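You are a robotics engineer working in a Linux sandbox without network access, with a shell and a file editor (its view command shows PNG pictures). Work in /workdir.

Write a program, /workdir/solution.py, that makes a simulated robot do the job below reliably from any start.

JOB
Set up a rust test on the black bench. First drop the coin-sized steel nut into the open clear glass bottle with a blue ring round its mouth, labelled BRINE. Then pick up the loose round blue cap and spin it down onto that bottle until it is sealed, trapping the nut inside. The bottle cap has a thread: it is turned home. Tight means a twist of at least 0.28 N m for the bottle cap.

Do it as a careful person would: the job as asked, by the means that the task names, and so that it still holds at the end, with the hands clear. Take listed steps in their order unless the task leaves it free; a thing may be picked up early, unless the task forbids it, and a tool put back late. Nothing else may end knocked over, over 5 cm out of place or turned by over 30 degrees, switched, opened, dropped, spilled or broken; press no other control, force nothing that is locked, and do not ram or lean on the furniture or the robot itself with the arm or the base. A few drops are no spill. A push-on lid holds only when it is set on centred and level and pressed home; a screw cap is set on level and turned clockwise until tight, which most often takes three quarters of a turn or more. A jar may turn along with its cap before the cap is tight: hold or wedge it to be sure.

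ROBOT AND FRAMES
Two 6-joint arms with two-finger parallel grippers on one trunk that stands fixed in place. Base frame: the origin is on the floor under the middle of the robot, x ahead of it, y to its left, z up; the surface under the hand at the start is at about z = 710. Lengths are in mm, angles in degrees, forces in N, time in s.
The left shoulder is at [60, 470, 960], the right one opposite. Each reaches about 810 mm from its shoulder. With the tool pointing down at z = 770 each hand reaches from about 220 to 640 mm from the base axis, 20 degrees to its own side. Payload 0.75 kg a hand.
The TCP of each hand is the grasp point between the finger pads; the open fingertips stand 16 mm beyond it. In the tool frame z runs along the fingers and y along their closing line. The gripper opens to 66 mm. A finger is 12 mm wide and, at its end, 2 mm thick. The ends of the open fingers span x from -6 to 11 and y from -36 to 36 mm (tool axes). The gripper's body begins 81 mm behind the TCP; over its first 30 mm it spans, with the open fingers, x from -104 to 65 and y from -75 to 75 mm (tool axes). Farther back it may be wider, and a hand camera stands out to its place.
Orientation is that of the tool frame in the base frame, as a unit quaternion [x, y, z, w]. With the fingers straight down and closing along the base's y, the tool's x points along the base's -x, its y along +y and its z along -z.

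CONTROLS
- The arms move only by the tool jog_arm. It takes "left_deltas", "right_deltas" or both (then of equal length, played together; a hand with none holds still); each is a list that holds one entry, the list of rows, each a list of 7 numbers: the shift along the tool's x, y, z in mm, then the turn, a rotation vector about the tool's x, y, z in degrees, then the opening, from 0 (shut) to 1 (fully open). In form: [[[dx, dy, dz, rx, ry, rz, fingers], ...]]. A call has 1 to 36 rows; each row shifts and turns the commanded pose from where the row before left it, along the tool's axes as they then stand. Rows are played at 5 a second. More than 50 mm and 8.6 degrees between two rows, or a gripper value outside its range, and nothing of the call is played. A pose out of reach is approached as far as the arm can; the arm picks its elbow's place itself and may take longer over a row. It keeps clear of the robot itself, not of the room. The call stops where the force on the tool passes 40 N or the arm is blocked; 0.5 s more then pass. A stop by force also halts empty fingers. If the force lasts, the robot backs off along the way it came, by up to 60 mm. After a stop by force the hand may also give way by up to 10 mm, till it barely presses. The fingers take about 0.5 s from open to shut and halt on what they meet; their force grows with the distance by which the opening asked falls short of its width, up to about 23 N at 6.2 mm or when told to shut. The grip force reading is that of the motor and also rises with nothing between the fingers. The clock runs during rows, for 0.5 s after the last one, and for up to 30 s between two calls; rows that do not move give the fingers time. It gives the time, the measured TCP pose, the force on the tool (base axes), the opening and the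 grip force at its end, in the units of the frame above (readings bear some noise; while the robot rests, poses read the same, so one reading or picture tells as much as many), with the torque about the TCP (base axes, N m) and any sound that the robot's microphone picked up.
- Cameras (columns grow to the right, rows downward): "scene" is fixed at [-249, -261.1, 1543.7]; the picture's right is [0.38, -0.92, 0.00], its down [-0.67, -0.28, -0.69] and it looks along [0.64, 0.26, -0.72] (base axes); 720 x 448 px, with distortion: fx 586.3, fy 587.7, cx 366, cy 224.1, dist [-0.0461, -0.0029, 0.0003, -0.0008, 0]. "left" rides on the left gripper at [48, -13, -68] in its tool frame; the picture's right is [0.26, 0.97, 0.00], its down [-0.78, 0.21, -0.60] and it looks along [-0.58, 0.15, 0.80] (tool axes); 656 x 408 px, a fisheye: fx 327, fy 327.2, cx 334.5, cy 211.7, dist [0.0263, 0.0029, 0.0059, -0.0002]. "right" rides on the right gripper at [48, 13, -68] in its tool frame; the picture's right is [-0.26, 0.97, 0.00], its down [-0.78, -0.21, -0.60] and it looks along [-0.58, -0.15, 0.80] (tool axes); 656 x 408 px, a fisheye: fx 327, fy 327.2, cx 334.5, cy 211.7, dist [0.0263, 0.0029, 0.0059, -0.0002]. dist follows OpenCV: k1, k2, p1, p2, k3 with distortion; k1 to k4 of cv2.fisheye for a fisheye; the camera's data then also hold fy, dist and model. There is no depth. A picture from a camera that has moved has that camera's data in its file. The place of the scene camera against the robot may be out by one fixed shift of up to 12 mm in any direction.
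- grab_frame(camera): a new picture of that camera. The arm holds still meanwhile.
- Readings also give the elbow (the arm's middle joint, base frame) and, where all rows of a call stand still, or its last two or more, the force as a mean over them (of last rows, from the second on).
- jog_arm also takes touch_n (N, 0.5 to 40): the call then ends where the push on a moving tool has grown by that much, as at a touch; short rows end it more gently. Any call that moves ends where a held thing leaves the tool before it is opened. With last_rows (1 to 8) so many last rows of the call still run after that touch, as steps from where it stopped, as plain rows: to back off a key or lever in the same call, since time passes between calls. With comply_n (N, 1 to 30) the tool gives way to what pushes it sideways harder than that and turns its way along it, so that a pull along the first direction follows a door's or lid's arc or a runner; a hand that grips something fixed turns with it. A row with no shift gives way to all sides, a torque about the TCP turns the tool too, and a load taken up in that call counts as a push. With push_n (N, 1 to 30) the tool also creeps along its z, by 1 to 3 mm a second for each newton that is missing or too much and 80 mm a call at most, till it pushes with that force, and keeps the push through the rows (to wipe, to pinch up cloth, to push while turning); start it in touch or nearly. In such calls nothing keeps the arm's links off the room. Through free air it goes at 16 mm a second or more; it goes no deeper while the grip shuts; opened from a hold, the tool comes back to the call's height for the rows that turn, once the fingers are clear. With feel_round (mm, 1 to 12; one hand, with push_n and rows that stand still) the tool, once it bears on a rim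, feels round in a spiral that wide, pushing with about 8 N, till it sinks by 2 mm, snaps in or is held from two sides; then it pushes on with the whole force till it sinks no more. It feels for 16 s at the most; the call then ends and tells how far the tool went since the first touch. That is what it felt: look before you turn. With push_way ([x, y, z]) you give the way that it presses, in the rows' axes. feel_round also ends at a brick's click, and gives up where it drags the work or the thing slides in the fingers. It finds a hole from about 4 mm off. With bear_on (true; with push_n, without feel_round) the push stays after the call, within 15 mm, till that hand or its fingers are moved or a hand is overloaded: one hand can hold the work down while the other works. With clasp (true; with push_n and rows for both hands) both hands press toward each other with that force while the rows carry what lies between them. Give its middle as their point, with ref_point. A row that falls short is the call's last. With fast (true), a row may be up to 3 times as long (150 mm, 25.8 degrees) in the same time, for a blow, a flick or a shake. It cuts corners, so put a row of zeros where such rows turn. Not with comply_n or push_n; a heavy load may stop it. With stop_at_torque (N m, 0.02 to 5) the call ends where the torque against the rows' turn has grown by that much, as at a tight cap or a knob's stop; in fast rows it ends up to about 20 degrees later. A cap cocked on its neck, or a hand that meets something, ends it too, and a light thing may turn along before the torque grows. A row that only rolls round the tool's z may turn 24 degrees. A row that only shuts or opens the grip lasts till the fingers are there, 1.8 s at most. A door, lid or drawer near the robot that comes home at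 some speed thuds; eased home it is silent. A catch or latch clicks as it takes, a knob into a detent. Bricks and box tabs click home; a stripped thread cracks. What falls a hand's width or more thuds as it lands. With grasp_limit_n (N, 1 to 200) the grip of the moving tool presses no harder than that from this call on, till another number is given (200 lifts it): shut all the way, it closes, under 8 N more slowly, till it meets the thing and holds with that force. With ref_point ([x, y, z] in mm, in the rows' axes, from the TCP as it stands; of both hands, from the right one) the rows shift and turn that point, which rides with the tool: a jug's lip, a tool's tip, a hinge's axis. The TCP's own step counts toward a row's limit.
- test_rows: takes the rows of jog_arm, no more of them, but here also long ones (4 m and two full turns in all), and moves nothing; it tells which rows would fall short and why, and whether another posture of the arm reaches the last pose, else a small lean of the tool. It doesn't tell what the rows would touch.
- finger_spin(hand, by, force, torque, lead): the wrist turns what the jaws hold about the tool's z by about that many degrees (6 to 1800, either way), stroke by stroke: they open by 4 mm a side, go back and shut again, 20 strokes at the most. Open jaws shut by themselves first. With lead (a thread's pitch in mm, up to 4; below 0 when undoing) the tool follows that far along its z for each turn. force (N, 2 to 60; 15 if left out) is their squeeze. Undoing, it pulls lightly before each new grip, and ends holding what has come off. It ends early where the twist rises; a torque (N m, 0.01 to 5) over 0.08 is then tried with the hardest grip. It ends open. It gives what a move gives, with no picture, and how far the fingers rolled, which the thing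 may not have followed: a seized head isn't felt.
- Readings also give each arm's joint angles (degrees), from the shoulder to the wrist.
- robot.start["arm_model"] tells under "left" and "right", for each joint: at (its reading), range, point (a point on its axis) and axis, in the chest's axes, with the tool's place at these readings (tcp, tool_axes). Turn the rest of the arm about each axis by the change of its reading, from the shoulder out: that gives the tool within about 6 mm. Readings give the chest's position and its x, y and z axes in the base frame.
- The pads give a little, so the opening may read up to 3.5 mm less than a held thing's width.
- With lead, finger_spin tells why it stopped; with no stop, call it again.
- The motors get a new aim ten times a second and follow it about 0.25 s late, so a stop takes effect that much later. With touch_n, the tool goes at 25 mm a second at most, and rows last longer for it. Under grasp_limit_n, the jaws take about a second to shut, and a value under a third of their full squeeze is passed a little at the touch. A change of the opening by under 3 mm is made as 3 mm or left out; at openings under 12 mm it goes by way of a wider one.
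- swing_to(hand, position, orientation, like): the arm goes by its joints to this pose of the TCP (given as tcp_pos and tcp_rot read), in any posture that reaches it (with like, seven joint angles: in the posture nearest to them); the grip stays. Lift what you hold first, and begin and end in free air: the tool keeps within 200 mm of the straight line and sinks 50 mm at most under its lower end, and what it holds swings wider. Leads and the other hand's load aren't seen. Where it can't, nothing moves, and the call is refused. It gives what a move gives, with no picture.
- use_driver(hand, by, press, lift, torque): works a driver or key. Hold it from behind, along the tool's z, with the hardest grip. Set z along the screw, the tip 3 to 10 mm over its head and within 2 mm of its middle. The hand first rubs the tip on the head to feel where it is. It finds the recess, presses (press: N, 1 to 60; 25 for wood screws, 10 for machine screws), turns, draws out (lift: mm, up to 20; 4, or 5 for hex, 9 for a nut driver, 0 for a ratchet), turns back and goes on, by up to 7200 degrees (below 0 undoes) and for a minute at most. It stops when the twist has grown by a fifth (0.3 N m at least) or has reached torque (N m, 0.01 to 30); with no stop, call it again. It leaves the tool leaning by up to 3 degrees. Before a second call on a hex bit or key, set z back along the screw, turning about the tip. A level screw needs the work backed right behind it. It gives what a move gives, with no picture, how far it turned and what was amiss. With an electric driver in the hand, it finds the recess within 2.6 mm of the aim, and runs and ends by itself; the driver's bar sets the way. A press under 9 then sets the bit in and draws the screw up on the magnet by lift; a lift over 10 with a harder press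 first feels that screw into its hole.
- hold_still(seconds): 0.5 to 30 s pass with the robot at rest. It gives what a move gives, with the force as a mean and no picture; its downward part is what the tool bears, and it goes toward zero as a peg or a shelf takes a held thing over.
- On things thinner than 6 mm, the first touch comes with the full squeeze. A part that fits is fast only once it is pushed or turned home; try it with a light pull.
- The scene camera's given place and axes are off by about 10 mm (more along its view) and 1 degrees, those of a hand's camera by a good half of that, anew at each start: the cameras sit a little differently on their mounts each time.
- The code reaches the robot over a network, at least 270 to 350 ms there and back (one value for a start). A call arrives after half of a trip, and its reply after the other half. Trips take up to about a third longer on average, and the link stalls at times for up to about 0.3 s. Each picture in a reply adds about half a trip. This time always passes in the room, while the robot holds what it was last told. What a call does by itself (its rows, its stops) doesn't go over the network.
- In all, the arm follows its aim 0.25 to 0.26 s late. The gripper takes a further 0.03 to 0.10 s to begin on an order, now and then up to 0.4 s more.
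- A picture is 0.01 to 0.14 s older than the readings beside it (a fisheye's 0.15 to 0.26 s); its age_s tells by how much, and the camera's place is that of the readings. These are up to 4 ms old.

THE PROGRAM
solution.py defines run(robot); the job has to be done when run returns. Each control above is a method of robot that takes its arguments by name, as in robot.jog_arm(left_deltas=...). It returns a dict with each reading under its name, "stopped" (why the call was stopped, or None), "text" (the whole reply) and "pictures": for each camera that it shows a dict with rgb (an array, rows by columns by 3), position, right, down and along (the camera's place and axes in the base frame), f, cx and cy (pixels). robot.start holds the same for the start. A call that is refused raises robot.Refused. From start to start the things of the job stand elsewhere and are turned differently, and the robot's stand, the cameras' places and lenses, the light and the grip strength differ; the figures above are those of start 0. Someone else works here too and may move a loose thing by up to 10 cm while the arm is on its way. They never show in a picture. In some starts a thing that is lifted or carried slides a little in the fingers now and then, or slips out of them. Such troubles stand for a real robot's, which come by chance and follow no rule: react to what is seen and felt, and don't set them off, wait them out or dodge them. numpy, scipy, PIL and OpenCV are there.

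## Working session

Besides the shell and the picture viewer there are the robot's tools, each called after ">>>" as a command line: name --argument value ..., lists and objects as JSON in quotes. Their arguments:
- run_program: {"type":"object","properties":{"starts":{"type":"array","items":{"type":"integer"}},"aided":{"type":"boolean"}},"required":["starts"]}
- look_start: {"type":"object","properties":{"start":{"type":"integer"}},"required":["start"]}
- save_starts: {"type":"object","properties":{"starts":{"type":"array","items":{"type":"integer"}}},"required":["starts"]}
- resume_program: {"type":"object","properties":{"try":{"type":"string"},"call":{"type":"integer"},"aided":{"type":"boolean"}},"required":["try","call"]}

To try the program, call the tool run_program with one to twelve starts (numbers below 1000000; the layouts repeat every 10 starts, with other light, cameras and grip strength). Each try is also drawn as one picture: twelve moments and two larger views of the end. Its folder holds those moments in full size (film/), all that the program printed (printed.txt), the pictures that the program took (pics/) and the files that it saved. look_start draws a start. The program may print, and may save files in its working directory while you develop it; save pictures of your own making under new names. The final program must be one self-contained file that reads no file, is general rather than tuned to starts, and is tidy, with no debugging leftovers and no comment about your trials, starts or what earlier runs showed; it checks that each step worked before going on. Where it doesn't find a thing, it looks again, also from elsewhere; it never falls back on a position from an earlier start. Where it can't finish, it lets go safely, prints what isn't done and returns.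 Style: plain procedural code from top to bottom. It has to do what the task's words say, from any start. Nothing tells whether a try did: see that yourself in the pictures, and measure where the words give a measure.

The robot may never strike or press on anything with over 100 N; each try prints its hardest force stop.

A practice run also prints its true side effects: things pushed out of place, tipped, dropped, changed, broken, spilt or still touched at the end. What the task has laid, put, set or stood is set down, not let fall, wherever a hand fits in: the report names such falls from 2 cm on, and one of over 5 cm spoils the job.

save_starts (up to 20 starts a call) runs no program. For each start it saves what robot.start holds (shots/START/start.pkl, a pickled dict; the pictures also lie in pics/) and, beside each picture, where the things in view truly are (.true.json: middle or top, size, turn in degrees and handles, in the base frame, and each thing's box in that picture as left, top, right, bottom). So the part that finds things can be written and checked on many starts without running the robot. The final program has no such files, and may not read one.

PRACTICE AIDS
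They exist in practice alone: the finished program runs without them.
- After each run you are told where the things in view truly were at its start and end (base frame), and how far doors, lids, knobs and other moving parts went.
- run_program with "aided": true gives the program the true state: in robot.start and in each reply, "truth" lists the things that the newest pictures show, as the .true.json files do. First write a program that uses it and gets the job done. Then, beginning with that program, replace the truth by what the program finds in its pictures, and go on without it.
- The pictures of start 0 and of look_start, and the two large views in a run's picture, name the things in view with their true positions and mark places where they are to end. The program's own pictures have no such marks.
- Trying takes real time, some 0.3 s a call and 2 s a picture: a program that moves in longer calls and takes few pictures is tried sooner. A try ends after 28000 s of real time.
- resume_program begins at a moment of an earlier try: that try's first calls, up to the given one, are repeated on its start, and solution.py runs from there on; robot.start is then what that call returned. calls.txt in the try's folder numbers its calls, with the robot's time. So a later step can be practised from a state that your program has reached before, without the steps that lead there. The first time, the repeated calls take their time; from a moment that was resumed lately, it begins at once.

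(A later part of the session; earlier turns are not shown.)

```bash
cd /workdir && cat dev/p2_see.py
```

```text
# ---------------------------------------------------------------- finding the things

def blue_mask(view):
    """The strongly blue pixels, with the camera's colour cast taken out."""
    if "blue" not in view:
        rgb = cv2.GaussianBlur(view["rgb"].astype(np.float32), (0, 0), 0.7)
        grey = np.median(rgb[::4, ::4].reshape(-1, 3), axis=0) + 2
        red, _, blue = np.moveaxis(rgb * grey.mean() / grey, 2, 0)
        view["blue"] = ((blue - red) / (blue + red + 30) > 0.2).astype(np.uint8)
    return view["blue"]


def blue_contours(job, view, mode):
    """The contours of the larger blue patches, and a mask of where they are true edges and not cut off."""
    free = unhidden(job, view, 3)
    free[:2], free[-2:], free[:, :2], free[:, -2:] = 0, 0, 0, 0
    contours = cv2.findContours(blue_mask(view), mode, cv2.CHAIN_APPROX_NONE)[0]
    return [contour[:, 0] for contour in contours if len(contour) >= 50], free


def blue_outlines(job, view):
    """The lines of sight along the outer edge of each blue patch, and how much of the patch is hollow."""
    contours, free = blue_contours(job, view, cv2.RETR_EXTERNAL)
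    for contour in contours:
        hull = cv2.fillConvexPoly(np.zeros_like(free), cv2.convexHull(contour), 1)
        edge = contour[(free > cv2.erode(hull, np.ones((5, 5), np.uint8)))[contour[:, 1], contour[:, 0]]]
        if len(edge) >= 40:
            yield to_rays(view, edge), 1 - blue_mask(view)[hull > 0].mean()


def blue_edges(job, view):
    """The lines of sight along all edges of all blue patches."""
    contours, free = blue_contours(job, view, cv2.RETR_LIST)
    edge = np.concatenate([np.zeros((0, 2), int), *contours])
    return to_rays(view, edge[free[edge[:, 1], edge[:, 0]] > 0])


def passing(camera, rays, shape):
    """Where lines of sight pass closest to the axis of a short cylinder, in the cylinder's own axes.

    A shape is the middle of its top (x, y, z), its tilt (about x and y), its radius and its height.
    """
    local = np.linalg.inv(frame(shape[:3], turn([*shape[3:5], 0]))) @ camera
    top, foot = (on_level(local, rays, z)[:, :2] for z in (0, -shape[6]))
    span = foot - top
    share = np.clip(-np.sum(top * span, 1) / (np.sum(span ** 2, 1) + 1e-9), 0, 1)
    return top + share[:, None] * span


def fit_round(camera, rays, guess, spread):
    """Fit a short cylinder to an outline. Gives its shape and the share of its round that the outline bears out."""
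    guess, spread = np.array(guess, float), np.array(spread, float)
    pixel = np.linalg.norm(camera[:3, 3] - guess[:3]) / 327

    def gaps(shape):
        return (np.linalg.norm(passing(camera, rays, shape), axis=1) - shape[5]) / pixel - 0.5

    def misfit(shape, scale):
        gap = gaps(shape)
        return np.r_[np.sign(gap) * scale / 2 * np.sqrt(np.log1p((gap / scale) ** 2)), (shape - guess) / spread]

    shape = guess
    for scale in (8, 1.5):
        shape = least_squares(misfit, shape, args=(scale,), x_scale=np.minimum(spread, 3), max_nfev=25).x
    fitting = np.abs(gaps(shape)) < 1.3 + 0.4 / pixel
    spots = passing(camera, rays[fitting], shape)
    sectors = np.unique(np.floor(np.arctan2(spots[:, 1], spots[:, 0]) * 12 / np.pi))
    return shape, len(sectors) / 24 * min(1.0, fitting.mean() / 0.7)


def find_round(job, view, z, radius, height, hollow):
    """The level blue discs (or rings) of this size whose top is at z: shapes and scores."""
    camera, found = view_pose(job, view), []
    for rays, emptiness in blue_outlines(job, view):
        spots = on_level(camera, rays, z - height / 2)[:, :2]
        middle, span = (spots.min(0) + spots.max(0)) / 2, np.ptp(spots, axis=0).max()
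        if (emptiness > 0.35) != hollow or not 1.2 * radius < span < 4.5 * radius:
            continue
        shape, score = fit_round(camera, rays, [*middle, z, 0, 0, radius, height],
                                 [50, 50, 0.03, 0.02, 0.02, 0.2, height / 10])
        if score > 0.6 and abs(shape[5] - radius) < 1.5:
            found.append((shape, score))
    return found


def find_caps(job, view):
    return find_round(job, view, BENCH + CAP_HEIGHT, CAP_RADIUS, CAP_HEIGHT - 2, False)


def find_rings(job, view):
    return find_round(job, view, RING_Z + 0.75, RING_RADIUS, 1.5, True)


def find_seated_caps(job, view):
    return find_round(job, view, SEATED_Z, CAP_RADIUS, SEATED_Z - RING_Z - 2, False)


def from_ring(job, view, rays):
    """How far from the ring's middle lines of sight pass its level."""
    return np.linalg.norm(on_level(view_pose(job, view), rays, RING_Z)[:, :2] - job["bottle"][:2], axis=1)


def from_held_cap(job, arm, rays):
    """How far from the axis of the held cap lines of sight pass it."""
    camera = np.linalg.inv(arm["seat"]) @ true_mount(arm)
    return np.linalg.norm(passing(camera, rays, np.r_[np.zeros(5), job["cap"][5:]]), axis=1)


def follow_cap(job, view, spread):
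    """Note how the cap sits between the fingers now, as the pose of its top in the tool's axes. Tells if it is seen."""
    arm, rays = job[view["hand"]], blue_edges(job, view)
    rays = rays[from_held_cap(job, arm, rays) < CAP_RADIUS + 8]
    if view_pose(job, view)[2, 3] > MOUTH_Z:
        rays = rays[np.abs(from_ring(job, view, rays) - RING_RADIUS + 3) > 5.5]
    if len(rays) < 100:
        return False
    camera = np.linalg.inv(arm["seat"]) @ true_mount(arm)
    shape, score = fit_round(camera, rays, np.r_[np.zeros(5), job["cap"][5:]], spread)
    say('   held',shape,score,len(rays))
    if score > 0.3:
        arm["seat"], job["cap"][5:] = arm["seat"] @ frame(shape[:3], turn([*shape[3:5], 0])), shape[5:]
    return score > 0.3


def see_ring(job, view):
    """The ring near its last place, where the fingers and what they hold may hide much of it, or None."""
    arm, whole = job[view["hand"]], nearest(find_rings(job, view), job["bottle"], 150)
    if whole is not None:
        return whole
    rays = np.concatenate([np.zeros((0, 3))] + [rays for rays, _ in blue_outlines(job, view)])
    rays = rays[from_ring(job, view, rays) < RING_RADIUS + 8]
    if arm["load"] == "cap":
        rays = rays[from_held_cap(job, arm, rays) > CAP_RADIUS + 1]
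    if len(rays) < 50:
        return None
    shape, score = fit_round(view_pose(job, view), rays, job["bottle"], [10, 10, 0.03, 0.02, 0.02, 0.03, 0.03])
    return shape if score > 0.2 else None


def flatten(view, camera, image, middle, z, reach, step):
    """The picture laid flat on the level z, in a square round middle."""
    offsets = np.arange(-reach, reach + step / 2, step)
    x, y = np.meshgrid(middle[0] + offsets, middle[1] + offsets, indexing="ij")
    pixels = to_pixels(view, (np.dstack([x, y, np.full_like(x, z)]) - camera[:3, 3]) @ camera[:3, :3])
    return cv2.remap(image, pixels.astype(np.float32), None, cv2.INTER_LINEAR), offsets


def bright_patches(job, view, top, radius):
    """The small bright patches that lie alone at the level top. Gives for each its middle, its brightness
    (0 for the bench, 1 for the patch) in a round of 18 mm, and those pixels' places as complex numbers."""
    camera, grey = view_pose(job, view), view["rgb"].min(2).astype(np.float32)
    smooth = cv2.GaussianBlur(grey, (0, 0), 0.8)
    ground = np.minimum(cv2.medianBlur(smooth.astype(np.uint8), 101), np.percentile(smooth, 60))
    _, _, boxes, middles = cv2.connectedComponentsWithStats((smooth > 1.6 * ground + 25).astype(np.uint8))
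    for box, middle in zip(boxes[1:], middles[1:]):
        spot = on_level(camera, to_rays(view, middle), top)
        size = max(box[2:4]) * np.linalg.norm(spot - camera[:3, 3]) / view["f"]
        if box[4] < 25 or not radius < size < 34 or np.linalg.norm(spot[:2] - camera[:2, 3]) > 1.7 * (camera[2, 3] - top):
            continue
        flat, offsets = flatten(view, camera, grey, spot, top, 22, 0.4)
        places = offsets[:, None] + 1j * offsets
        away = np.abs(places)
        dark, bright = np.median(flat[(away > 14) & (away < 20)]), np.percentile(flat[away < radius], 75)
        lit = ((flat > (dark + bright) / 2) & (away < 15)).astype(np.uint8)
        if bright > 1.6 * dark + 25 and lit.sum() > 100:
            body = cv2.fillConvexPoly(np.zeros_like(lit), cv2.convexHull(cv2.findNonZero(lit)), 1) > 0
            centre = places[body].mean()
            yield (spot + [centre.real, centre.imag, 0], (flat[away < 18] - dark) / (bright - dark),
                   places[away < 18] - centre, places[body] - centre)


def find_nuts(job, view):
    """The nuts on the bench: (x, y, top, heading) and scores.

    One that lies flat is a bright hexagon with a dark hole; of one on its side only the top flat is bright.
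    """
    found = []
    for spot, light, places, body in bright_patches(job, view, BENCH + NUT_HEIGHT, 9):
        score = np.corrcoef(light, (np.abs(places) < 8.5) & (np.abs(places) > 4.3))[0, 1]
        if score > 0.68 and 150 < len(body) * 0.16 < 340 and light[np.abs(places) < 3].mean() < 0.6:
            found.append((np.r_[spot, np.degrees(np.angle(np.sum(body ** 6))) / 6], score))
    for spot, light, places, body in bright_patches(job, view, BENCH + NUT_WIDTH, 5):
        yaw = np.angle(-np.sum(body ** 4)) / 4
        places = places * np.exp(-1j * yaw)
        score = np.corrcoef(light, np.maximum(np.abs(places.real), np.abs(places.imag)) < 4.4)[0, 1]
        if score > 0.84 and 60 < len(body) * 0.16 < 100:
            found.append((np.r_[spot, np.degrees(yaw)], score))
    return found


def sunken_nut(job, view):
    """Whether the view shows the nut lying on the bottle's bottom."""
    flat, offsets = flatten(view, view_pose(job, view), view["rgb"].min(2).astype(np.float32), job["bottle"],
                            BENCH + 4 + NUT_HEIGHT, 40, 0.4)
    away = np.hypot(*np.meshgrid(*[np.arange(-12, 12.1, 0.4)] * 2))
    scores = cv2.matchTemplate(flat, ((away < 8.7) & (away > 4.3)).astype(np.float32), cv2.TM_CCOEFF_NORMED)
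    say('  sunken',scores.max())
    return scores.max() > 0.65


def upside_down(job, view):
    """Whether the cap on the bench shows its open side: a bright rim round a darker inside."""
    flat, offsets = flatten(view, view_pose(job, view), view["rgb"][..., 2].astype(np.float32), job["cap"],
                            job["cap"][2], CAP_RADIUS + 1, 0.25)
    rounds = cv2.warpPolar(flat, (len(offsets) // 2, 72), [len(offsets) // 2] * 2, len(offsets) // 2, cv2.INTER_LINEAR)
    away = offsets[len(offsets) // 2:-1]
    inside, rim = rounds[:, (away > 13) & (away < 17)].mean(1), rounds[:, (away > 17.5) & (away < 20.5)].max(1)
    say('  inside',np.median(inside / (rim + 1)))
    return np.median(inside / (rim + 1)) < 0.85


def map_clutter(job):
    """Mark where other things than those of the job are. What most views agree on lies or stands there."""
    layers, coarse = [], MAP[::4, ::4]
    bottle = np.array([*job["bottle"][:2], RING_Z, 0, 0, BOTTLE_RADIUS, RING_Z - BENCH])
    for view in job["views"]:
        pose = view_pose(job, view)
        pixels = to_pixels(view, (coarse - pose[:3, 3]) @ pose[:3, :3]).astype(np.float32)
        light = cv2.GaussianBlur(np.log(view["rgb"].astype(np.float32).mean(2) + 8), (0, 0), 1.5)
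        flat, bare = cv2.remap(light, pixels, None, cv2.INTER_LINEAR), view["bare"][::4, ::4] > 0
        hidden = cv2.remap(unhidden(job, view, 12), pixels, None, cv2.INTER_NEAREST) == 0
        hidden |= np.linalg.norm(coarse[..., :2] - pose[:2, 3], axis=-1) > 1.5 * (pose[2, 3] - BENCH)
        rays = ((coarse - pose[:3, 3]) @ pose[:3, :3]).reshape(-1, 3)
        behind = np.linalg.norm(passing(pose, rays, bottle), axis=1) < BOTTLE_RADIUS + 3
        hidden |= behind.reshape(hidden.shape)
        if bare.any():
            layers.append(np.ma.array(flat - np.median(flat[bare]), mask=hidden))
    taken = (np.ma.median(np.ma.array(layers), axis=0).filled(1.0) > 0.36).astype(np.uint8)
    for name, reach in (("bottle", 60), ("nut", 20), ("cap", 35)):
        taken[np.linalg.norm(coarse[..., :2] - job[name][:2], axis=-1) < reach] = 0
    taken[coarse[..., 0] < STAND_X + 20] = 0
    _, patches, boxes, _ = cv2.connectedComponentsWithStats(cv2.morphologyEx(taken, cv2.MORPH_OPEN, np.ones((2, 2))))
    job["clutter"] = cKDTree(coarse[(patches > 0) & (boxes[patches, 4] >= 30)][:, :2])


def agreed(job, views, finder, least):
    """The place within reach that most views show for a thing, if at least so many do."""
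    found = [shape for view in views for shape, _ in finder(job, view)
             if 170 < shape[0] < 620 and abs(shape[1]) < 450]
    if not found:
        return None
    found = np.array(found)
    together = np.linalg.norm(found[:, None, :2] - found[None, :, :2], axis=2) < 7
    best = together[np.argmax(together.sum(1))]
    if best.sum() < least:
        return None
    return np.r_[np.median(found[best, :2], axis=0), found[best][-1, 2:]]


def nearest(found, place, reach):
    """Of the things found in a view, the one nearest to place, if it lies within reach of it."""
    near = [shape for shape, _ in found if np.linalg.norm(shape[:2] - place[:2]) < reach]
    return min(near, key=lambda shape: np.linalg.norm(shape[:2] - place[:2])) if near else None
```

```bash
cd /workdir && sed -n 1,380p dev/p3_act.py
```

```text
# ---------------------------------------------------------------- getting about

FINDERS = {"nut": find_nuts, "cap": find_caps, "bottle": find_rings, "capped bottle": find_seated_caps}


def other(job, arm):
    return job[HANDS[arm["hand"] == "left"]]


def is_level(arm):
    """Whether the wrist is bent up, as it is for holding the bottle from the side."""
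    return true_tool(arm)[2, 2] > -0.3 and arm["q"][4] < 0


def rise(job, arm):
    """Lift the hand straight up, clear of the glassware."""
    now = true_tool(arm)
    if now[2, 3] < CLEAR_Z - 8:
        move(job, arm, shifted(now, UP * min(30, CLEAR_Z - now[2, 3])), within=5, speed=50)
        move(job, arm, shifted(now, UP * (CLEAR_Z - now[2, 3])))


def park(job, arm):
    """Take the hand up and away to its own side; a level hand first backs off the bottle."""
    if is_level(arm):
        now = true_tool(arm)
        now[2, 3] = max(now[2, 3], HOLD_Z + 8)
        move(job, arm, now, within=4, speed=30)
        back = shifted(now, -now[:3, 2] * max(0.0, STANDOFF - np.linalg.norm(now[:2, 3] - job["bottle"][:2])))
        move(job, arm, back, within=5, speed=40)
        move(job, arm, shifted(back, UP * max(0.0, SWING_Z - back[2, 3])))
        swing(job, arm, joints_for(arm, parking(arm), np.array([35.0, -12, 112, 0, 80, 35])))
    rise(job, arm)
    move(job, arm, parking(arm), within=25)


def go_over(job, arm, pose):
    """Bring the hand over pose at a clear height, with the other hand out of the way."""
    park(job, other(job, arm))
    rise(job, arm)
    move(job, arm, shifted(pose, UP * max(0.0, CLEAR_Z - pose[2, 3])), within=6)


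def search(job, arm, name):
    """Look for a thing from the outlooks, first from those that face its last known place; None if it isn't seen."""
    last = job.get(name.split()[-1], np.array([350.0, 0.0, BENCH]))

    def aside(looker, pose):
        middle = on_level(pose @ true_mount(looker), unit(np.array([0, -0.3, 1])), last[2])
        return np.linalg.norm(middle[:2] - last[:2])

    lookers = (arm, other(job, arm))
    ranked = [sorted(outlooks(looker), key=lambda pose: aside(looker, pose)) for looker in lookers]
    for share in (slice(0, 3), slice(3, None)):
        for looker, poses in zip(lookers, ranked):
            for pose in poses[share]:
                go_over(job, looker, pose)
                found = agreed(job, [look(job, looker)], FINDERS[name], 1)
                if found is not None:
                    return found
    return None


def find_again(job, arm, name):
    found = search(job, arm, name)
    if found is None:
        raise Unfinished("the %s is nowhere to be seen" % name)
    job[name.split()[-1]] = found


def stays(job, name, seen, reach):
    """Note where a thing was just seen. Tells whether that is within reach of where it was thought to be."""
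    if seen is None:
        return False
    shift, job[name] = np.linalg.norm(seen[:2] - job[name][:2]), seen
    return shift < reach


# ---------------------------------------------------------------- choosing how to hold the hand

def box_points(x, y, z):
    return np.array(np.meshgrid(np.linspace(*x, 9), np.linspace(*y, 9), z)).reshape(3, -1).T


BODY_POINTS = np.r_[box_points((-104, 65), (-30, 30), (-81, -111, -140)), box_points((-40, 40), (-75, 75), (-81, -111)),
                    box_points((-40, 40), (-40, 40), (-170, -200, -240)), box_points((40, 65), (-25, 25), (-58,))]
WIDTHS = {"nut": (3.0, 21.0), "cap": (37.0, 46.0)}
OPENINGS = {"nut": 34.0, "cap": 58.0}
STANDOFF, SWING_Z = 65.0, 950.0
MARGINS = np.array([6, 4, 6, 45, 6, 18])     # degrees kept from the ends of each joint's range
LEAST_BEND = 10                              # a straighter wrist has to whirl round for small moves
HEADINGS = np.arange(180, -180, -10)
LEANS = (0, -8, -14, -20, -26, -32)


def hand_points(pose, opening):
    """Points that fill the hand at pose, its fingers open by so much."""
    fingers = [box_points((-wide, wide), (-opening / 2 - thick, opening / 2 + thick), (z,))
               for z, wide, thick in ((TIP, 6, 3), (-25, 16, 17), (-55, 22, 36))]
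    return carry(pose, np.concatenate([BODY_POINTS, *fingers]))


def heading(rotation):
    return np.degrees(np.arctan2(-rotation[0, 1], rotation[1, 1]))


def bearing(arm, point):
    x, y = point[:2] - arm["points"][1][:2]
    return np.degrees(np.arctan2(y, x))


def gap_to_bottle(job, points):
    radius = np.interp(points[:, 2], [MOUTH_Z - 50, RING_Z], [BOTTLE_RADIUS, RING_RADIUS])
    aside = np.linalg.norm(points[:, :2] - job["bottle"][:2], axis=1) - radius
    return np.where(points[:, 2] > MOUTH_Z, np.hypot(np.maximum(aside, 0), points[:, 2] - MOUTH_Z), aside).min()


def crowding(job, pose, opening, gap=np.inf):
    """The cost of having little room at pose, where gap parts the hand from what the caller minds.

    Clear glass hides its height, so the other things on the bench are all taken to be as tall as the bottle.
    """
    body, hand = carry(pose, BODY_POINTS), hand_points(pose, opening)
    gap = min(gap, np.maximum(body[:, 0] - STAND_X, body[:, 2] - STAND_Z).min(), body[:, 2].min() - BENCH - 5)
    if gap < 4:
        return np.inf
    clutter = np.r_[25, job["clutter"].query(hand[hand[:, 2] < MOUTH_Z + 15, :2], distance_upper_bound=25)[0]]
    touching = np.count_nonzero(clutter < 7)
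    return 2 * max(0, 25 - gap) + 1.5 * (25 - clutter.min()) + 150 * (touching > 0) + touching


def in_range(arm, q):
    return np.all((q > arm["range"][:, 0] + MARGINS) & (q < arm["range"][:, 1] - MARGINS))


def awkwardness(job, arm, pose, opening, gap=np.inf):
    """The cost of working at pose and coming down to it from above; infinite where that can't be done."""
    above = shifted(pose, UP * max(10.0, CLEAR_Z - pose[2, 3]))
    reach = max(stretch(arm, pose), stretch(arm, above))
    cost = np.inf if reach > LONGEST_STRETCH else crowding(job, pose, opening, gap)
    if cost == np.inf:
        return cost
    ahead = bearing(arm, carry(pose, [0, 0, -WRIST]))
    q = np.array([-arm["side"] * ahead, 30, 90, 0, 50, arm["side"] * (heading(pose[:3, :3]) - ahead)])
    for end in (above, pose):
        q = joints_for(arm, end, q)
        if not in_range(arm, q) or q[4] < LEAST_BEND:
            return np.inf
    lean = np.degrees(np.arccos(np.clip(-pose[2, 2], -1, 1)))
    return cost + 0.6 * lean + 0.03 * abs(q[5]) + max(0, reach - EASY_STRETCH)


def pinch_pose(top, height, yaw, pitch, gap=1.5):
    """The pose that has a thing between the fingertips, which end gap over its underside."""
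    rotation = pointing_down(yaw, pitch)
    tips = np.r_[top[:2], top[2] - height + gap + 6 * abs(np.sin(np.radians(pitch)))]
    tips[:2] += rotation[:2, 2] / rotation[2, 2] * (tips[2] - top[2] + height / 2)
    return frame(tips - TIP * rotation[:, 2], rotation)


def bench_pinch(spot, yaw, pitch):
    return pinch_pose(spot, spot[2] - BENCH, yaw, pitch)


def best_pinch(job, arm, name, spot, pitch):
    """The least awkward heading for a hand to pinch a thing that lies at spot, and its cost."""
    yaws = HEADINGS if name == "cap" else spot[3] + np.arange(0, 360, 90 if spot[2] > BENCH + NUT_HEIGHT + 4 else 60)
    poses = [bench_pinch(spot, yaw, pitch) for yaw in yaws]
    return min((awkwardness(job, arm, pose, OPENINGS[name], gap_to_bottle(job, hand_points(pose, OPENINGS[name]))), yaw)
               for pose, yaw in zip(poses, yaws))


def drop_pose(job, yaw, pitch):
    """The pose that has the nut just over the middle of the bottle's mouth."""
    return pinch_pose(np.r_[job["bottle"][:2], MOUTH_Z + 3 + NUT_HEIGHT], NUT_HEIGHT, yaw, pitch)


def best_drop(job, arm):
    """The least awkward way for a hand to hold the nut over the bottle: its cost, heading and pitch."""
    ahead = bearing(arm, job["bottle"])
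    return min((awkwardness(job, arm, drop_pose(job, ahead + aside, pitch), NUT_WIDTH), ahead + aside, pitch)
               for aside in (-30, 0, 30) for pitch in LEANS + (-40,))


def cap_pose(job, yaw, pitch):
    """The pose that has the cap between the fingers while it sits on the bottle."""
    return pinch_pose(np.r_[job["bottle"][:2], SEATED_Z], CAP_HEIGHT, yaw, pitch, 2.5)


def best_stroke(job, arm, pitch, length, holder=None):
    """The least awkward clockwise stroke of so many degrees on the cap: its cost and its first heading."""
    poses = [cap_pose(job, yaw, pitch) for yaw in HEADINGS]
    gaps = [np.inf] * len(poses)
    if holder is not None:
        in_the_way = cKDTree(carry(holder, BODY_POINTS))
        gaps = [in_the_way.query(hand_points(pose, OPENINGS["cap"]))[0].min() + 10 for pose in poses]
    costs = [awkwardness(job, arm, pose, OPENINGS["cap"], gap) for pose, gap in zip(poses, gaps)] * 2
    return min((max(costs[i:i + length // 10 + 1]), yaw) for i, yaw in enumerate(HEADINGS))


def level_joints(arm, pose):
    ahead = -arm["side"] * bearing(arm, carry(pose, [0, 0, -WRIST]))
    return joints_for(arm, pose, np.array([ahead, 35, 125, 0, -70, 0]))


def hold_pose(job, yaw, back=4.0):
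    """The pose that has the bottle's shoulder between the fingers of a level hand, or that is so far back from it."""
    rotation = pointing_down(yaw, -90)
    return frame(np.r_[job["bottle"][:2], HOLD_Z] - back * rotation[:, 2], rotation)


def best_hold(job, arm):
    """The least awkward heading from which a hand can hold the bottle, and its cost."""
    plans = []
    for aside in range(-70, 71, 10):
        yaw = bearing(arm, job["bottle"]) + aside
        poses = [hold_pose(job, yaw), hold_pose(job, yaw, STANDOFF)]
        cost = 0.2 * abs(aside) + max(crowding(job, pose, FULL_WIDTH) for pose in poses)
        for pose in poses + [shifted(poses[1], UP * (SWING_Z - HOLD_Z))]:
            q = level_joints(arm, pose)
            if not in_range(arm, q) or q[4] > -2 * LEAST_BEND or stretch(arm, pose) > EASY_STRETCH:
                cost = np.inf
        plans.append((cost, yaw))
    return min(plans)


# ---------------------------------------------------------------- picking up and putting down

def holds(job, arm, name):
    return WIDTHS[name][0] < job["reading"][arm["hand"] + "_gripper_width"] < WIDTHS[name][1]


def release(job, arm):
    """Stop pressing down, and open the fingers wide."""
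    if arm["pressing"]:
        if is_level(arm):
            set_grip(job, arm, job["reading"][arm["hand"] + "_gripper_width"] + 2)
        bear_down(job, arm, -arm["pressing"])
    arm["load"] = None
    set_grip(job, arm, FULL_WIDTH)


def pick_up(job, arm, name, yaw, pitch):
    """Come down on a thing, looking on the way, and pinch it. Tells whether it is in the hand."""
    go_over(job, arm, bench_pinch(job[name], yaw, pitch))
    set_grip(job, arm, OPENINGS[name])
    for height in (CLEAR_Z - BENCH - 20, 70, 25, 0):
        pose = bench_pinch(job[name], yaw, pitch)
        if height == 0:
            place(job, arm, shifted(pose, UP * 9), 1.0, 2)
            place(job, arm, pose, 0.5, 0.8, 20)
        elif height <= 70:
            place(job, arm, shifted(pose, UP * height), 1.5, 3, 70)
        view = look(job, arm)
        ring, seen = nearest(find_rings(job, view), job["bottle"], 150), nearest(FINDERS[name](job, view), job[name], 150)
        if seen is None and height >= 70:
            continue
        if seen is None:
            find_again(job, arm, name)
            return False
        if not stays(job, name, seen, 8 if height else 2.5) or ring is not None and not stays(job, "bottle", ring, 8):
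            return False
    if name == "nut":
        step_to(job, arm, shifted(pose, -UP * 3), 10)
    set_grip(job, arm, 0)
    say('  gripped',name,true_tool(arm)[:3,3],pose[:3,3],job['reading'][arm['hand']+'_gripper_width'])
    if not holds(job, arm, name):
        set_grip(job, arm, OPENINGS[name])
        return False
    arm["load"], arm["pitch"] = name, pitch
    return True


def put_down(job, arm, spot):
    """Set what the hand holds down on the bench at spot, and let go."""
    name, pitch = arm["load"], arm["pitch"]
    cost, yaw = best_pinch(job, arm, name, spot, pitch)
    pose = bench_pinch(spot, yaw, pitch)
    go_over(job, arm, pose)
    place(job, arm, shifted(pose, UP * 12), 2, 2, 70)
    step_to(job, arm, shifted(pose, UP), 15)
    set_grip(job, arm, OPENINGS[name])
    job[name], arm["load"] = np.r_[spot[:3], yaw, job[name][4:]], None
    rise(job, arm)


def delivery_costs(job, name):
    """What it costs to take a thing to the bottle, for each hand and each pitch at which it may pick the thing up.

    A hand that leans forward over the cap cannot see the bottle's ring past it, so it can only move the cap nearer.
    """
    if name == "nut":
        drops = {hand: best_drop(job, job[hand])[0] for hand in HANDS}
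        return {(hand, pitch): drops[hand] for hand in HANDS for pitch in (0, 12, -12, 24, -24, 36, 48)}
    return {(hand, pitch): best_stroke(job, job[hand], pitch, SETTING_TURN)[0] if pitch <= 0 else np.inf
            for hand in HANDS for pitch in LEANS + (12, 24, 36)}


def move_nearer(job, arm):
    """Set what the hand holds down where it can best be picked up for its way to the bottle."""
    name = arm["load"]
    deliveries = delivery_costs(job, name)
    hand, pitch = min(deliveries, key=deliveries.get)
    spots = [np.array([x, y, job[name][2], 0]) for x in range(250, 371, 30) for y in range(-160, 161, 40)
             if name == "cap" or np.linalg.norm(job["cap"][:2] - [x, y]) > 70]
    put_down(job, arm, min(spots, key=lambda spot: best_pinch(job, arm, name, spot, arm["pitch"])[0]
                           + best_pinch(job, job[hand], name, spot, pitch)[0]))


def fetch(job, name):
    """Get a thing into a hand that can take it to the bottle; if need be it is first moved nearer."""
    blocked = []
    for _ in range(12):
        deliveries = delivery_costs(job, name)
        detour = min(deliveries.values()) + 45
        plans = []
        for (hand, pitch), delivery in deliveries.items():
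            cost, yaw = best_pinch(job, job[hand], name, job[name], pitch)
            cost += min(delivery, detour) + 300 * blocked.count((hand, pitch))
            plans.append((cost, hand, yaw, pitch, delivery <= detour))
        cost, hand, yaw, pitch, direct = min(plans)
        say('plan',name,min(plans))
        if cost == np.inf:
            raise Unfinished("no hand can get at the %s and take it to the bottle" % name)
        try:
            held = pick_up(job, job[hand], name, yaw, pitch)
        except Blocked:
            say('BLOCKED')
            blocked.append((hand, pitch))
            continue
        if held and direct:
            return job[hand]
        if held:
            move_nearer(job, job[hand])
    raise Unfinished("the %s could not be picked up" % name)


# ---------------------------------------------------------------- the nut

def release_nut(job, arm):
    """Take the held nut over the bottle's mouth, looking on the way, and let it go. Tells whether that was done."""
    for _ in range(6):
        cost, yaw, pitch = best_drop(job, arm)
        if cost == np.inf:
            put_down(job, arm, job["nut"])
            return False
        go_over(job, arm, drop_pose(job, yaw, pitch))
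        for lowered in (False, True):
            if lowered:
                place(job, arm, drop_pose(job, yaw, pitch), 1.0, 1.5, 30)
            seen = see_ring(job, look(job, arm))
            say('  nut over',lowered,seen)
            if not holds(job, arm, "nut"):
                return False
            if seen is None:
                find_again(job, arm, "bottle")
            if not stays(job, "bottle", seen, 2.5 if lowered else 8):
                break
        else:
            set_grip(job, arm, NUT_WIDTH + 10)
            return True
    raise Unfinished("the nut could not be brought over the bottle's mouth")


def peering_pose(job, arm, yaw, pitch, roll, back):
    """A pose that has the camera over the bottle's mouth, or so far back from it."""
    rotation = pointing_down(yaw, pitch, roll)
    eye = np.r_[job["bottle"][:2], CLEAR_Z + 75] - back * turn([0, 0, yaw])[:, 0]
    return frame(eye - rotation @ arm["mount"][:3, 3], rotation)


def nut_in_bottle(job, arm):
    """Look down into the bottle from a few places, till the nut is seen on its bottom."""
    ahead = bearing(arm, job["bottle"])
    for pitch, back in ((0, 80), (15, 0), (-10, 115)):
        poses = [peering_pose(job, arm, ahead + aside, pitch, roll, back) for aside in (0, 90, -90) for roll in (0, 25, -25)]
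        pose = min(poses, key=lambda pose: awkwardness(job, arm, pose, FULL_WIDTH))
        if awkwardness(job, arm, pose, FULL_WIDTH) < np.inf:
```

```bash
cd /workdir && sed -n 381,730p dev/p3_act.py
```

```text
            go_over(job, arm, pose)
            view = look(job, arm)
            stays(job, "bottle", see_ring(job, view), 0)
            if sunken_nut(job, view):
                return True
    return False


def drop_nut(job):
    for _ in range(6):
        arm = fetch(job, "nut")
        released = release_nut(job, arm)
        arm["load"] = None
        rise(job, arm)
        set_grip(job, arm, FULL_WIDTH)
        if released and nut_in_bottle(job, arm):
            return
        found = search(job, arm, "nut")
        if found is None or np.linalg.norm(found[:2] - job["bottle"][:2]) < BOTTLE_RADIUS:
            if released or nut_in_bottle(job, arm):
                return
            raise Unfinished("the nut slipped from the fingers and is nowhere to be seen")
        job["nut"] = found
    raise Unfinished("the nut did not get into the bottle")


# ---------------------------------------------------------------- the cap

SETTING_TURN = 60
LEAST_TURN = 150                 # a cap that binds sooner may be cocked: it is eased back and turned down anew


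def cap_top(arm):
    return true_tool(arm) @ arm["seat"]


def backed(pose, distance):
    return shifted(pose, -distance * pose[:3, 2])


def meeting_poses(giver):
    """Poses of two level hands that face each other high over the bench, the upside-down cap between them."""
    taking = frame([330, 0, 1000], pointing_down(0, 0, -90 * giver["side"]))
    seat = np.linalg.inv(pinch_pose(np.zeros(3), CAP_HEIGHT, 0, 0))
    givings = [taking @ seat @ frame([0, 0, -CAP_HEIGHT], turn([0, 0, roll]) @ turn([180, 0, 0]))
               @ np.linalg.inv(giver["seat"]) for roll in (90, -90)]
    return max(givings, key=lambda pose: pose[2, 0]), taking, seat


def turn_cap_over(job, giver):
    """Pass the upside-down cap to the other hand, which takes it by its closed side and sets it down."""
    taker = other(job, giver)
    giving, taking, seat = meeting_poses(giver)
    park(job, taker)
    park(job, giver)
    set_grip(job, taker, FULL_WIDTH)
    for arm, pose in ((giver, giving), (taker, taking)):
        move(job, arm, backed(pose, 80))
    place(job, giver, giving, 1.5, 1.5, 60)
    for back in (40, 22):
        place(job, taker, backed(taking, back), 1.0, 1.0)
        view = take_view(job, taker)
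        taker["seat"] = np.linalg.inv(true_tool(taker)) @ taking @ seat
        seen = holds(job, giver, "cap") and follow_cap(job, view, [5, 5, 5, 1, 1, 0.01, 0.01])
        say('  meet',seen,taking[:3,3],(cap_top(taker) @ np.linalg.inv(seat))[:3,3])
        if seen:
            taking = shifted(taking, cap_top(taker)[:3, 3] - (taking @ seat)[:3, 3])
    place(job, taker, taking, 0.7, 0.7, 20)
    set_grip(job, taker, 0)
    say('  taken',job['reading'][taker['hand']+'_gripper_width'])
    keeper, idle = (taker, giver) if holds(job, taker, "cap") else (giver, taker)
    release(job, idle)
    taker["load"], taker["pitch"] = ("cap" if keeper is taker else None), 0
    for arm in (idle, keeper):
        move(job, arm, backed(true_tool(arm), 80), speed=50)
    park(job, idle)
    park(job, keeper)
    if holds(job, keeper, "cap"):
        move_nearer(job, keeper)
    else:
        release(job, keeper)


def turn_cap(job, arm, degrees):
    """Turn the gripped cap clockwise about its own axis. Gives the degrees that the hand has turned."""
    before = cap_top(arm)
    goal = joints_for(arm, before @ frame(rotation=turn([0, 0, -degrees])) @ np.linalg.inv(arm["seat"]))
    drive(job, arm, goal, int(np.ceil(abs(degrees) / 3.5)))
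    return -turn_of(before[:3, :3].T @ cap_top(arm)[:3, :3])[2]


def setting_pose(job, arm, yaw, height):
    """The pose that has the held cap level, with its rim so high over the bottle's mouth."""
    return frame([*job["bottle"][:2], MOUTH_Z + CAP_HEIGHT + height], turn([0, 0, yaw])) @ np.linalg.inv(arm["seat"])


def bring_cap(job, arm, first_seat):
    """Take the held cap to just over the bottle's mouth, looking at both on the way. Tells whether it is there."""
    for _ in range(6):
        cost, yaw = best_stroke(job, arm, arm["pitch"], SETTING_TURN)
        if cost == np.inf:
            return False
        go_over(job, arm, setting_pose(job, arm, yaw, 0))
        for lowered in (False, True, True, True):
            if lowered:
                place(job, arm, setting_pose(job, arm, yaw, 4), 0.35, 1.5, 25)
            view = look(job, arm)
            if not holds(job, arm, "cap") or not follow_cap(job, view, [3, 0.3, 3, 0.3, 2, 0.01, 0.01]):
                return False
            slide = np.linalg.inv(first_seat) @ arm["seat"]
            if np.linalg.norm(slide[:3, 3]) > 7 or np.linalg.norm(turn_of(slide[:3, :3])) > 12:
                return False
            seen = see_ring(job, view)
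            say('  bring',lowered,slide[:3,3],turn_of(slide[:3,:3]),seen,cap_top(arm)[:3,3])
            if seen is None:
                find_again(job, arm, "bottle")
            if not stays(job, "bottle", seen, 6):
                break
            top = cap_top(arm)
            if lowered and np.linalg.norm(top[:2, 3] - seen[:2]) < 0.9 and np.linalg.norm(top[:2, 2]) < 0.045:
                return True
    return False


def rim_height(arm):
    """How high the rim of the held cap is over the bottle's mouth."""
    return cap_top(arm)[2, 3] - CAP_HEIGHT - MOUTH_Z


def sink_cap(job, arm):
    """Lower the cap over the neck in short steps, centring it anew with each. Tells whether it went down."""
    yaw = heading(cap_top(arm)[:3, :3])
    place(job, arm, setting_pose(job, arm, yaw, 1.5), 0.35, 1.0, 15)
    trace=[cap_top(arm)[:3,3]-np.r_[job['bottle'][:2],866]]
    for twist in (0, 0, 0, 0, 10, -10, 10, -10):
        if rim_height(arm) > -3.5:
            step_to(job, arm, setting_pose(job, arm, yaw - twist, rim_height(arm) - (0.5 if twist else 2.0)), 8)
            trace.append(cap_top(arm)[:3,3]-np.r_[job['bottle'][:2],866])
    if rim_height(arm) < -3.5:
        step_to(job, arm, setting_pose(job, arm, yaw, -12), 12)
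        trace.append(cap_top(arm)[:3,3]-np.r_[job['bottle'][:2],866])
    say('  sink',*[t.round(1) for t in trace])
    return rim_height(arm) < -6


def start_thread(job, arm):
    """Turn the cap a little under a light push, so that it takes the thread. Gives the degrees turned."""
    arm["load"] = None
    bear_down(job, arm, 5)
    turned = turn_cap(job, arm, 20) + turn_cap(job, arm, 20)
    say('  started',cap_top(arm)[:3,3],job['reading'][arm['hand']+'_force'])
    bear_down(job, arm, -5)
    return turned


def see_capped_bottle(job, arm, reach):
    """Look at the cap on the bottle. Tells whether it is within reach of where it was thought to be."""
    return stays(job, "bottle", nearest(find_seated_caps(job, look(job, arm)), job["bottle"], 150), reach)


def set_cap_on(job):
    """Put the cap on the bottle and start it on the thread. Gives the degrees turned."""
    for _ in range(6):
        arm = fetch(job, "cap")
        view = look(job, arm)
        tool = true_tool(arm)
        arm["seat"] = np.linalg.inv(tool) @ frame(job["cap"][:3], turn([0, 0, heading(tool[:3, :3])]))
        follow_cap(job, view, [3, 3, 0.03, 0.02, 0.02, 0.3, 1.5])
        if upside_down(job, view):
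            turn_cap_over(job, arm)
            continue
        first_seat, turned = arm["seat"], None
        for _ in range(5):
            if not bring_cap(job, arm, first_seat):
                break
            mark(job,'over')
            if sink_cap(job, arm):
                turned = start_thread(job, arm)
                break
        if turned is None and holds(job, arm, "cap"):
            put_down(job, arm, job["cap"])
        release(job, arm)
        rise(job, arm)
        if see_capped_bottle(job, arm, 150):
            return turned or 0.0
        find_again(job, arm, "cap")
    raise Unfinished("the cap did not get on the bottle's neck")


def plan_turning(job):
    """Share out the work on the capped bottle: who turns, how, and from where the other holds."""
    plans = []
    for hand in HANDS:
        hold_cost, hold_yaw = best_hold(job, other(job, job[hand]))
        for pitch in LEANS:
            length = 80 if pitch else 280
            cost, yaw = best_stroke(job, job[hand], pitch, length, hold_pose(job, hold_yaw))
            plans.append((cost + hold_cost / 3 + 15 * bool(pitch), hand, yaw, pitch, length, hold_yaw))
    if min(plans)[0] == np.inf:
        raise Unfinished("the hands cannot both get at the bottle")
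    say('turn plan',min(plans))
    return min(plans)[1:]


def hold_bottle(job, holder, hold_yaw, turner, yaw, pitch):
    """Take the bottle's shoulder between the fingers of a level hand, while the other hand watches from above."""
    park(job, turner)
    park(job, holder)
    set_grip(job, holder, FULL_WIDTH)
    swing(job, holder, level_joints(holder, shifted(hold_pose(job, hold_yaw, STANDOFF), UP * (SWING_Z - HOLD_Z))))
    move(job, holder, hold_pose(job, hold_yaw, STANDOFF), within=5, speed=60)
    move(job, turner, shifted(cap_pose(job, yaw, pitch), UP * (CLEAR_Z - SEATED_Z)), within=5)
    for back in (35, 18, 4):
        if not see_capped_bottle(job, turner, 8 if back == 35 else 3):
            return False
        place(job, holder, hold_pose(job, hold_yaw, back), 1.0, 1.2, 25)
    set_grip(job, holder, 60)
    bear_down(job, holder, 16)
    width = set_grip(job, holder, 0)
    say('  hold width',width)
    return 46 < width < 64 and see_capped_bottle(job, turner, 6)


def twist_on(job, arm):
    """The clockwise twist on the cap in N m, as the turning hand or the holding hand feels it."""
    return max(job["reading"][arm["hand"] + "_moment"][2], -job["reading"][other(job, arm)["hand"] + "_moment"][2])


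def is_tight(twists):
    return twists[-1] >= AIMED_TWIST or np.count_nonzero(np.array(twists[-8:]) > TIGHT) >= 5


def stroke(job, arm, yaw, pitch, length, twists):
    """Grip the cap and turn it under a light push, noting the twist after each step, till it is tight,
    the stroke is used up or the fingers slide off. Gives the degrees turned."""
    set_grip(job, arm, OPENINGS["cap"])
    move(job, arm, shifted(cap_pose(job, yaw, pitch), UP * 25), within=4, speed=50)
    place(job, arm, cap_pose(job, yaw, pitch), 0.6, 1.0, 25)
    width, turned = set_grip(job, arm, 0), 0.0
    if holds(job, arm, "cap"):
        arm["seat"] = np.linalg.inv(cap_pose(job, yaw, pitch)) @ frame([*job["bottle"][:2], SEATED_Z])
        bear_down(job, arm, 5)
        for _ in range(60):
            step = np.clip((AIMED_TWIST + 0.05 - max(twists[-3:])) / 0.03, 4, 16)
            turned += turn_cap(job, arm, np.sign(length) * min(abs(length - turned), step))
            twists.append(twist_on(job, arm))
            h=other(job,arm)['hand']; r=job['reading']
            say('  turned %.0f twist %.2f'%(turned,twists[-1]),cap_top(arm)[:3,3],r['stopped'] or '',r[arm['hand']+'_force'],r[arm['hand']+'_gripper_width'],'| holder',r[h+'_tcp_pos'],r[h+'_force'],r[h+'_moment'][2],r[h+'_gripper_width'])
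            slid = job["reading"][arm["hand"] + "_gripper_width"] < width - 1.2
            if slid or abs(turned) > abs(length) - 2 or length > 0 and is_tight(twists):
                break
        bear_down(job, arm, -5)
    set_grip(job, arm, OPENINGS["cap"])
    move(job, arm, shifted(true_tool(arm), UP * 25), within=5, speed=40)
    return turned


def screw_cap_down(job, turned):
    """Hold the bottle with one hand and turn the cap with the other till it is tight. Gives the last twist."""
    for _ in range(5):
        hand, yaw, pitch, length, hold_yaw = plan_turning(job)
        turner, holder = job[hand], other(job, job[hand])
        if hold_bottle(job, holder, hold_yaw, turner, yaw, pitch):
            break
        park(job, turner)
        release(job, holder)
        park(job, holder)
        find_again(job, turner, "capped bottle")
    else:
        raise Unfinished("the bottle could not be held")
    mark(job,'held')
    twists, eased = [0.0], False
    for _ in range(6 + 900 // length):
        turned += stroke(job, turner, yaw, pitch, length, twists)
        say('stroke',turned,is_tight(twists))
        if is_tight(twists):
            if turned > LEAST_TURN or eased:
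                return max(twists[-8:])
            turned += stroke(job, turner, yaw - 80, pitch, -80, twists)
            twists, eased = [0.0], True
        move(job, turner, shifted(cap_pose(job, yaw, pitch), UP * 35), within=5)
        if not see_capped_bottle(job, turner, 15):
            raise Unfinished("the cap is no longer on the bottle")
    raise Unfinished("the cap did not get tight")


# ---------------------------------------------------------------- the job

def find_things(job):
    for name in ("bottle", "nut", "cap"):
        found = agreed(job, job["views"], FINDERS[name], 3)
        if found is None:
            find_again(job, job["left"], name)
        else:
            job[name] = found
    map_clutter(job)


def let_go(job):
    """Set down what is still held, free the bottle and take both hands away."""
    for arm in sorted((job[hand] for hand in HANDS), key=is_level):
        if arm["load"] and holds(job, arm, arm["load"]):
            put_down(job, arm, job[arm["load"]])
        release(job, arm)
        park(job, arm)


def insist(job, step, *arguments):
    """Do a step of the job. Where an arm is held up, free both hands and begin the step anew."""
    for _ in range(2):
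        try:
            return step(job, *arguments)
        except Blocked:
            say('BLOCKED in',step.__name__)
            let_go(job)
    return step(job, *arguments)


def run(robot):
    job = {"robot": robot, "reading": robot.start, "views": [], "links": []}
    job.update((hand, describe_arm(robot.start, hand)) for hand in HANDS)
    to_do = ["drop the nut into the bottle", "set the cap on the bottle", "turn the cap tight", "leave the bottle standing"]
    robot.job = job  # dev
    try:
        measure_arms(job)
        insist(job, find_things)
        mark(job,'cal'); say(*[(h,job[h]['errors']) for h in HANDS],*[(n,job[n][:3]) for n in ('nut','cap','bottle')])
        insist(job, drop_nut)
        to_do.pop(0)
        truths(job,'nut'); mark(job,'nut')
        turned = insist(job, set_cap_on)
        to_do.pop(0)
        truths(job,'on'); mark(job,'on')
        twist = insist(job, screw_cap_down, turned)
        to_do.pop(0)
        truths(job,'tight'); say('TWIST',twist)
        let_go(job)
        find_again(job, job["left"], "capped bottle")
        print("Done: the nut is in the bottle and the cap is tight, at a twist of %.2f N m as read." % twist)
    except (Unfinished, robot.Refused) as trouble:
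        say('FAIL',repr(trouble),__import__('traceback').format_exc())
        print("Not done: %s. The reason: %s." % ("; ".join(to_do), trouble))
    try:
        let_go(job)
    except (Unfinished, robot.Refused) as trouble:
        print("The hands could not be taken clear: %s." % trouble)
```

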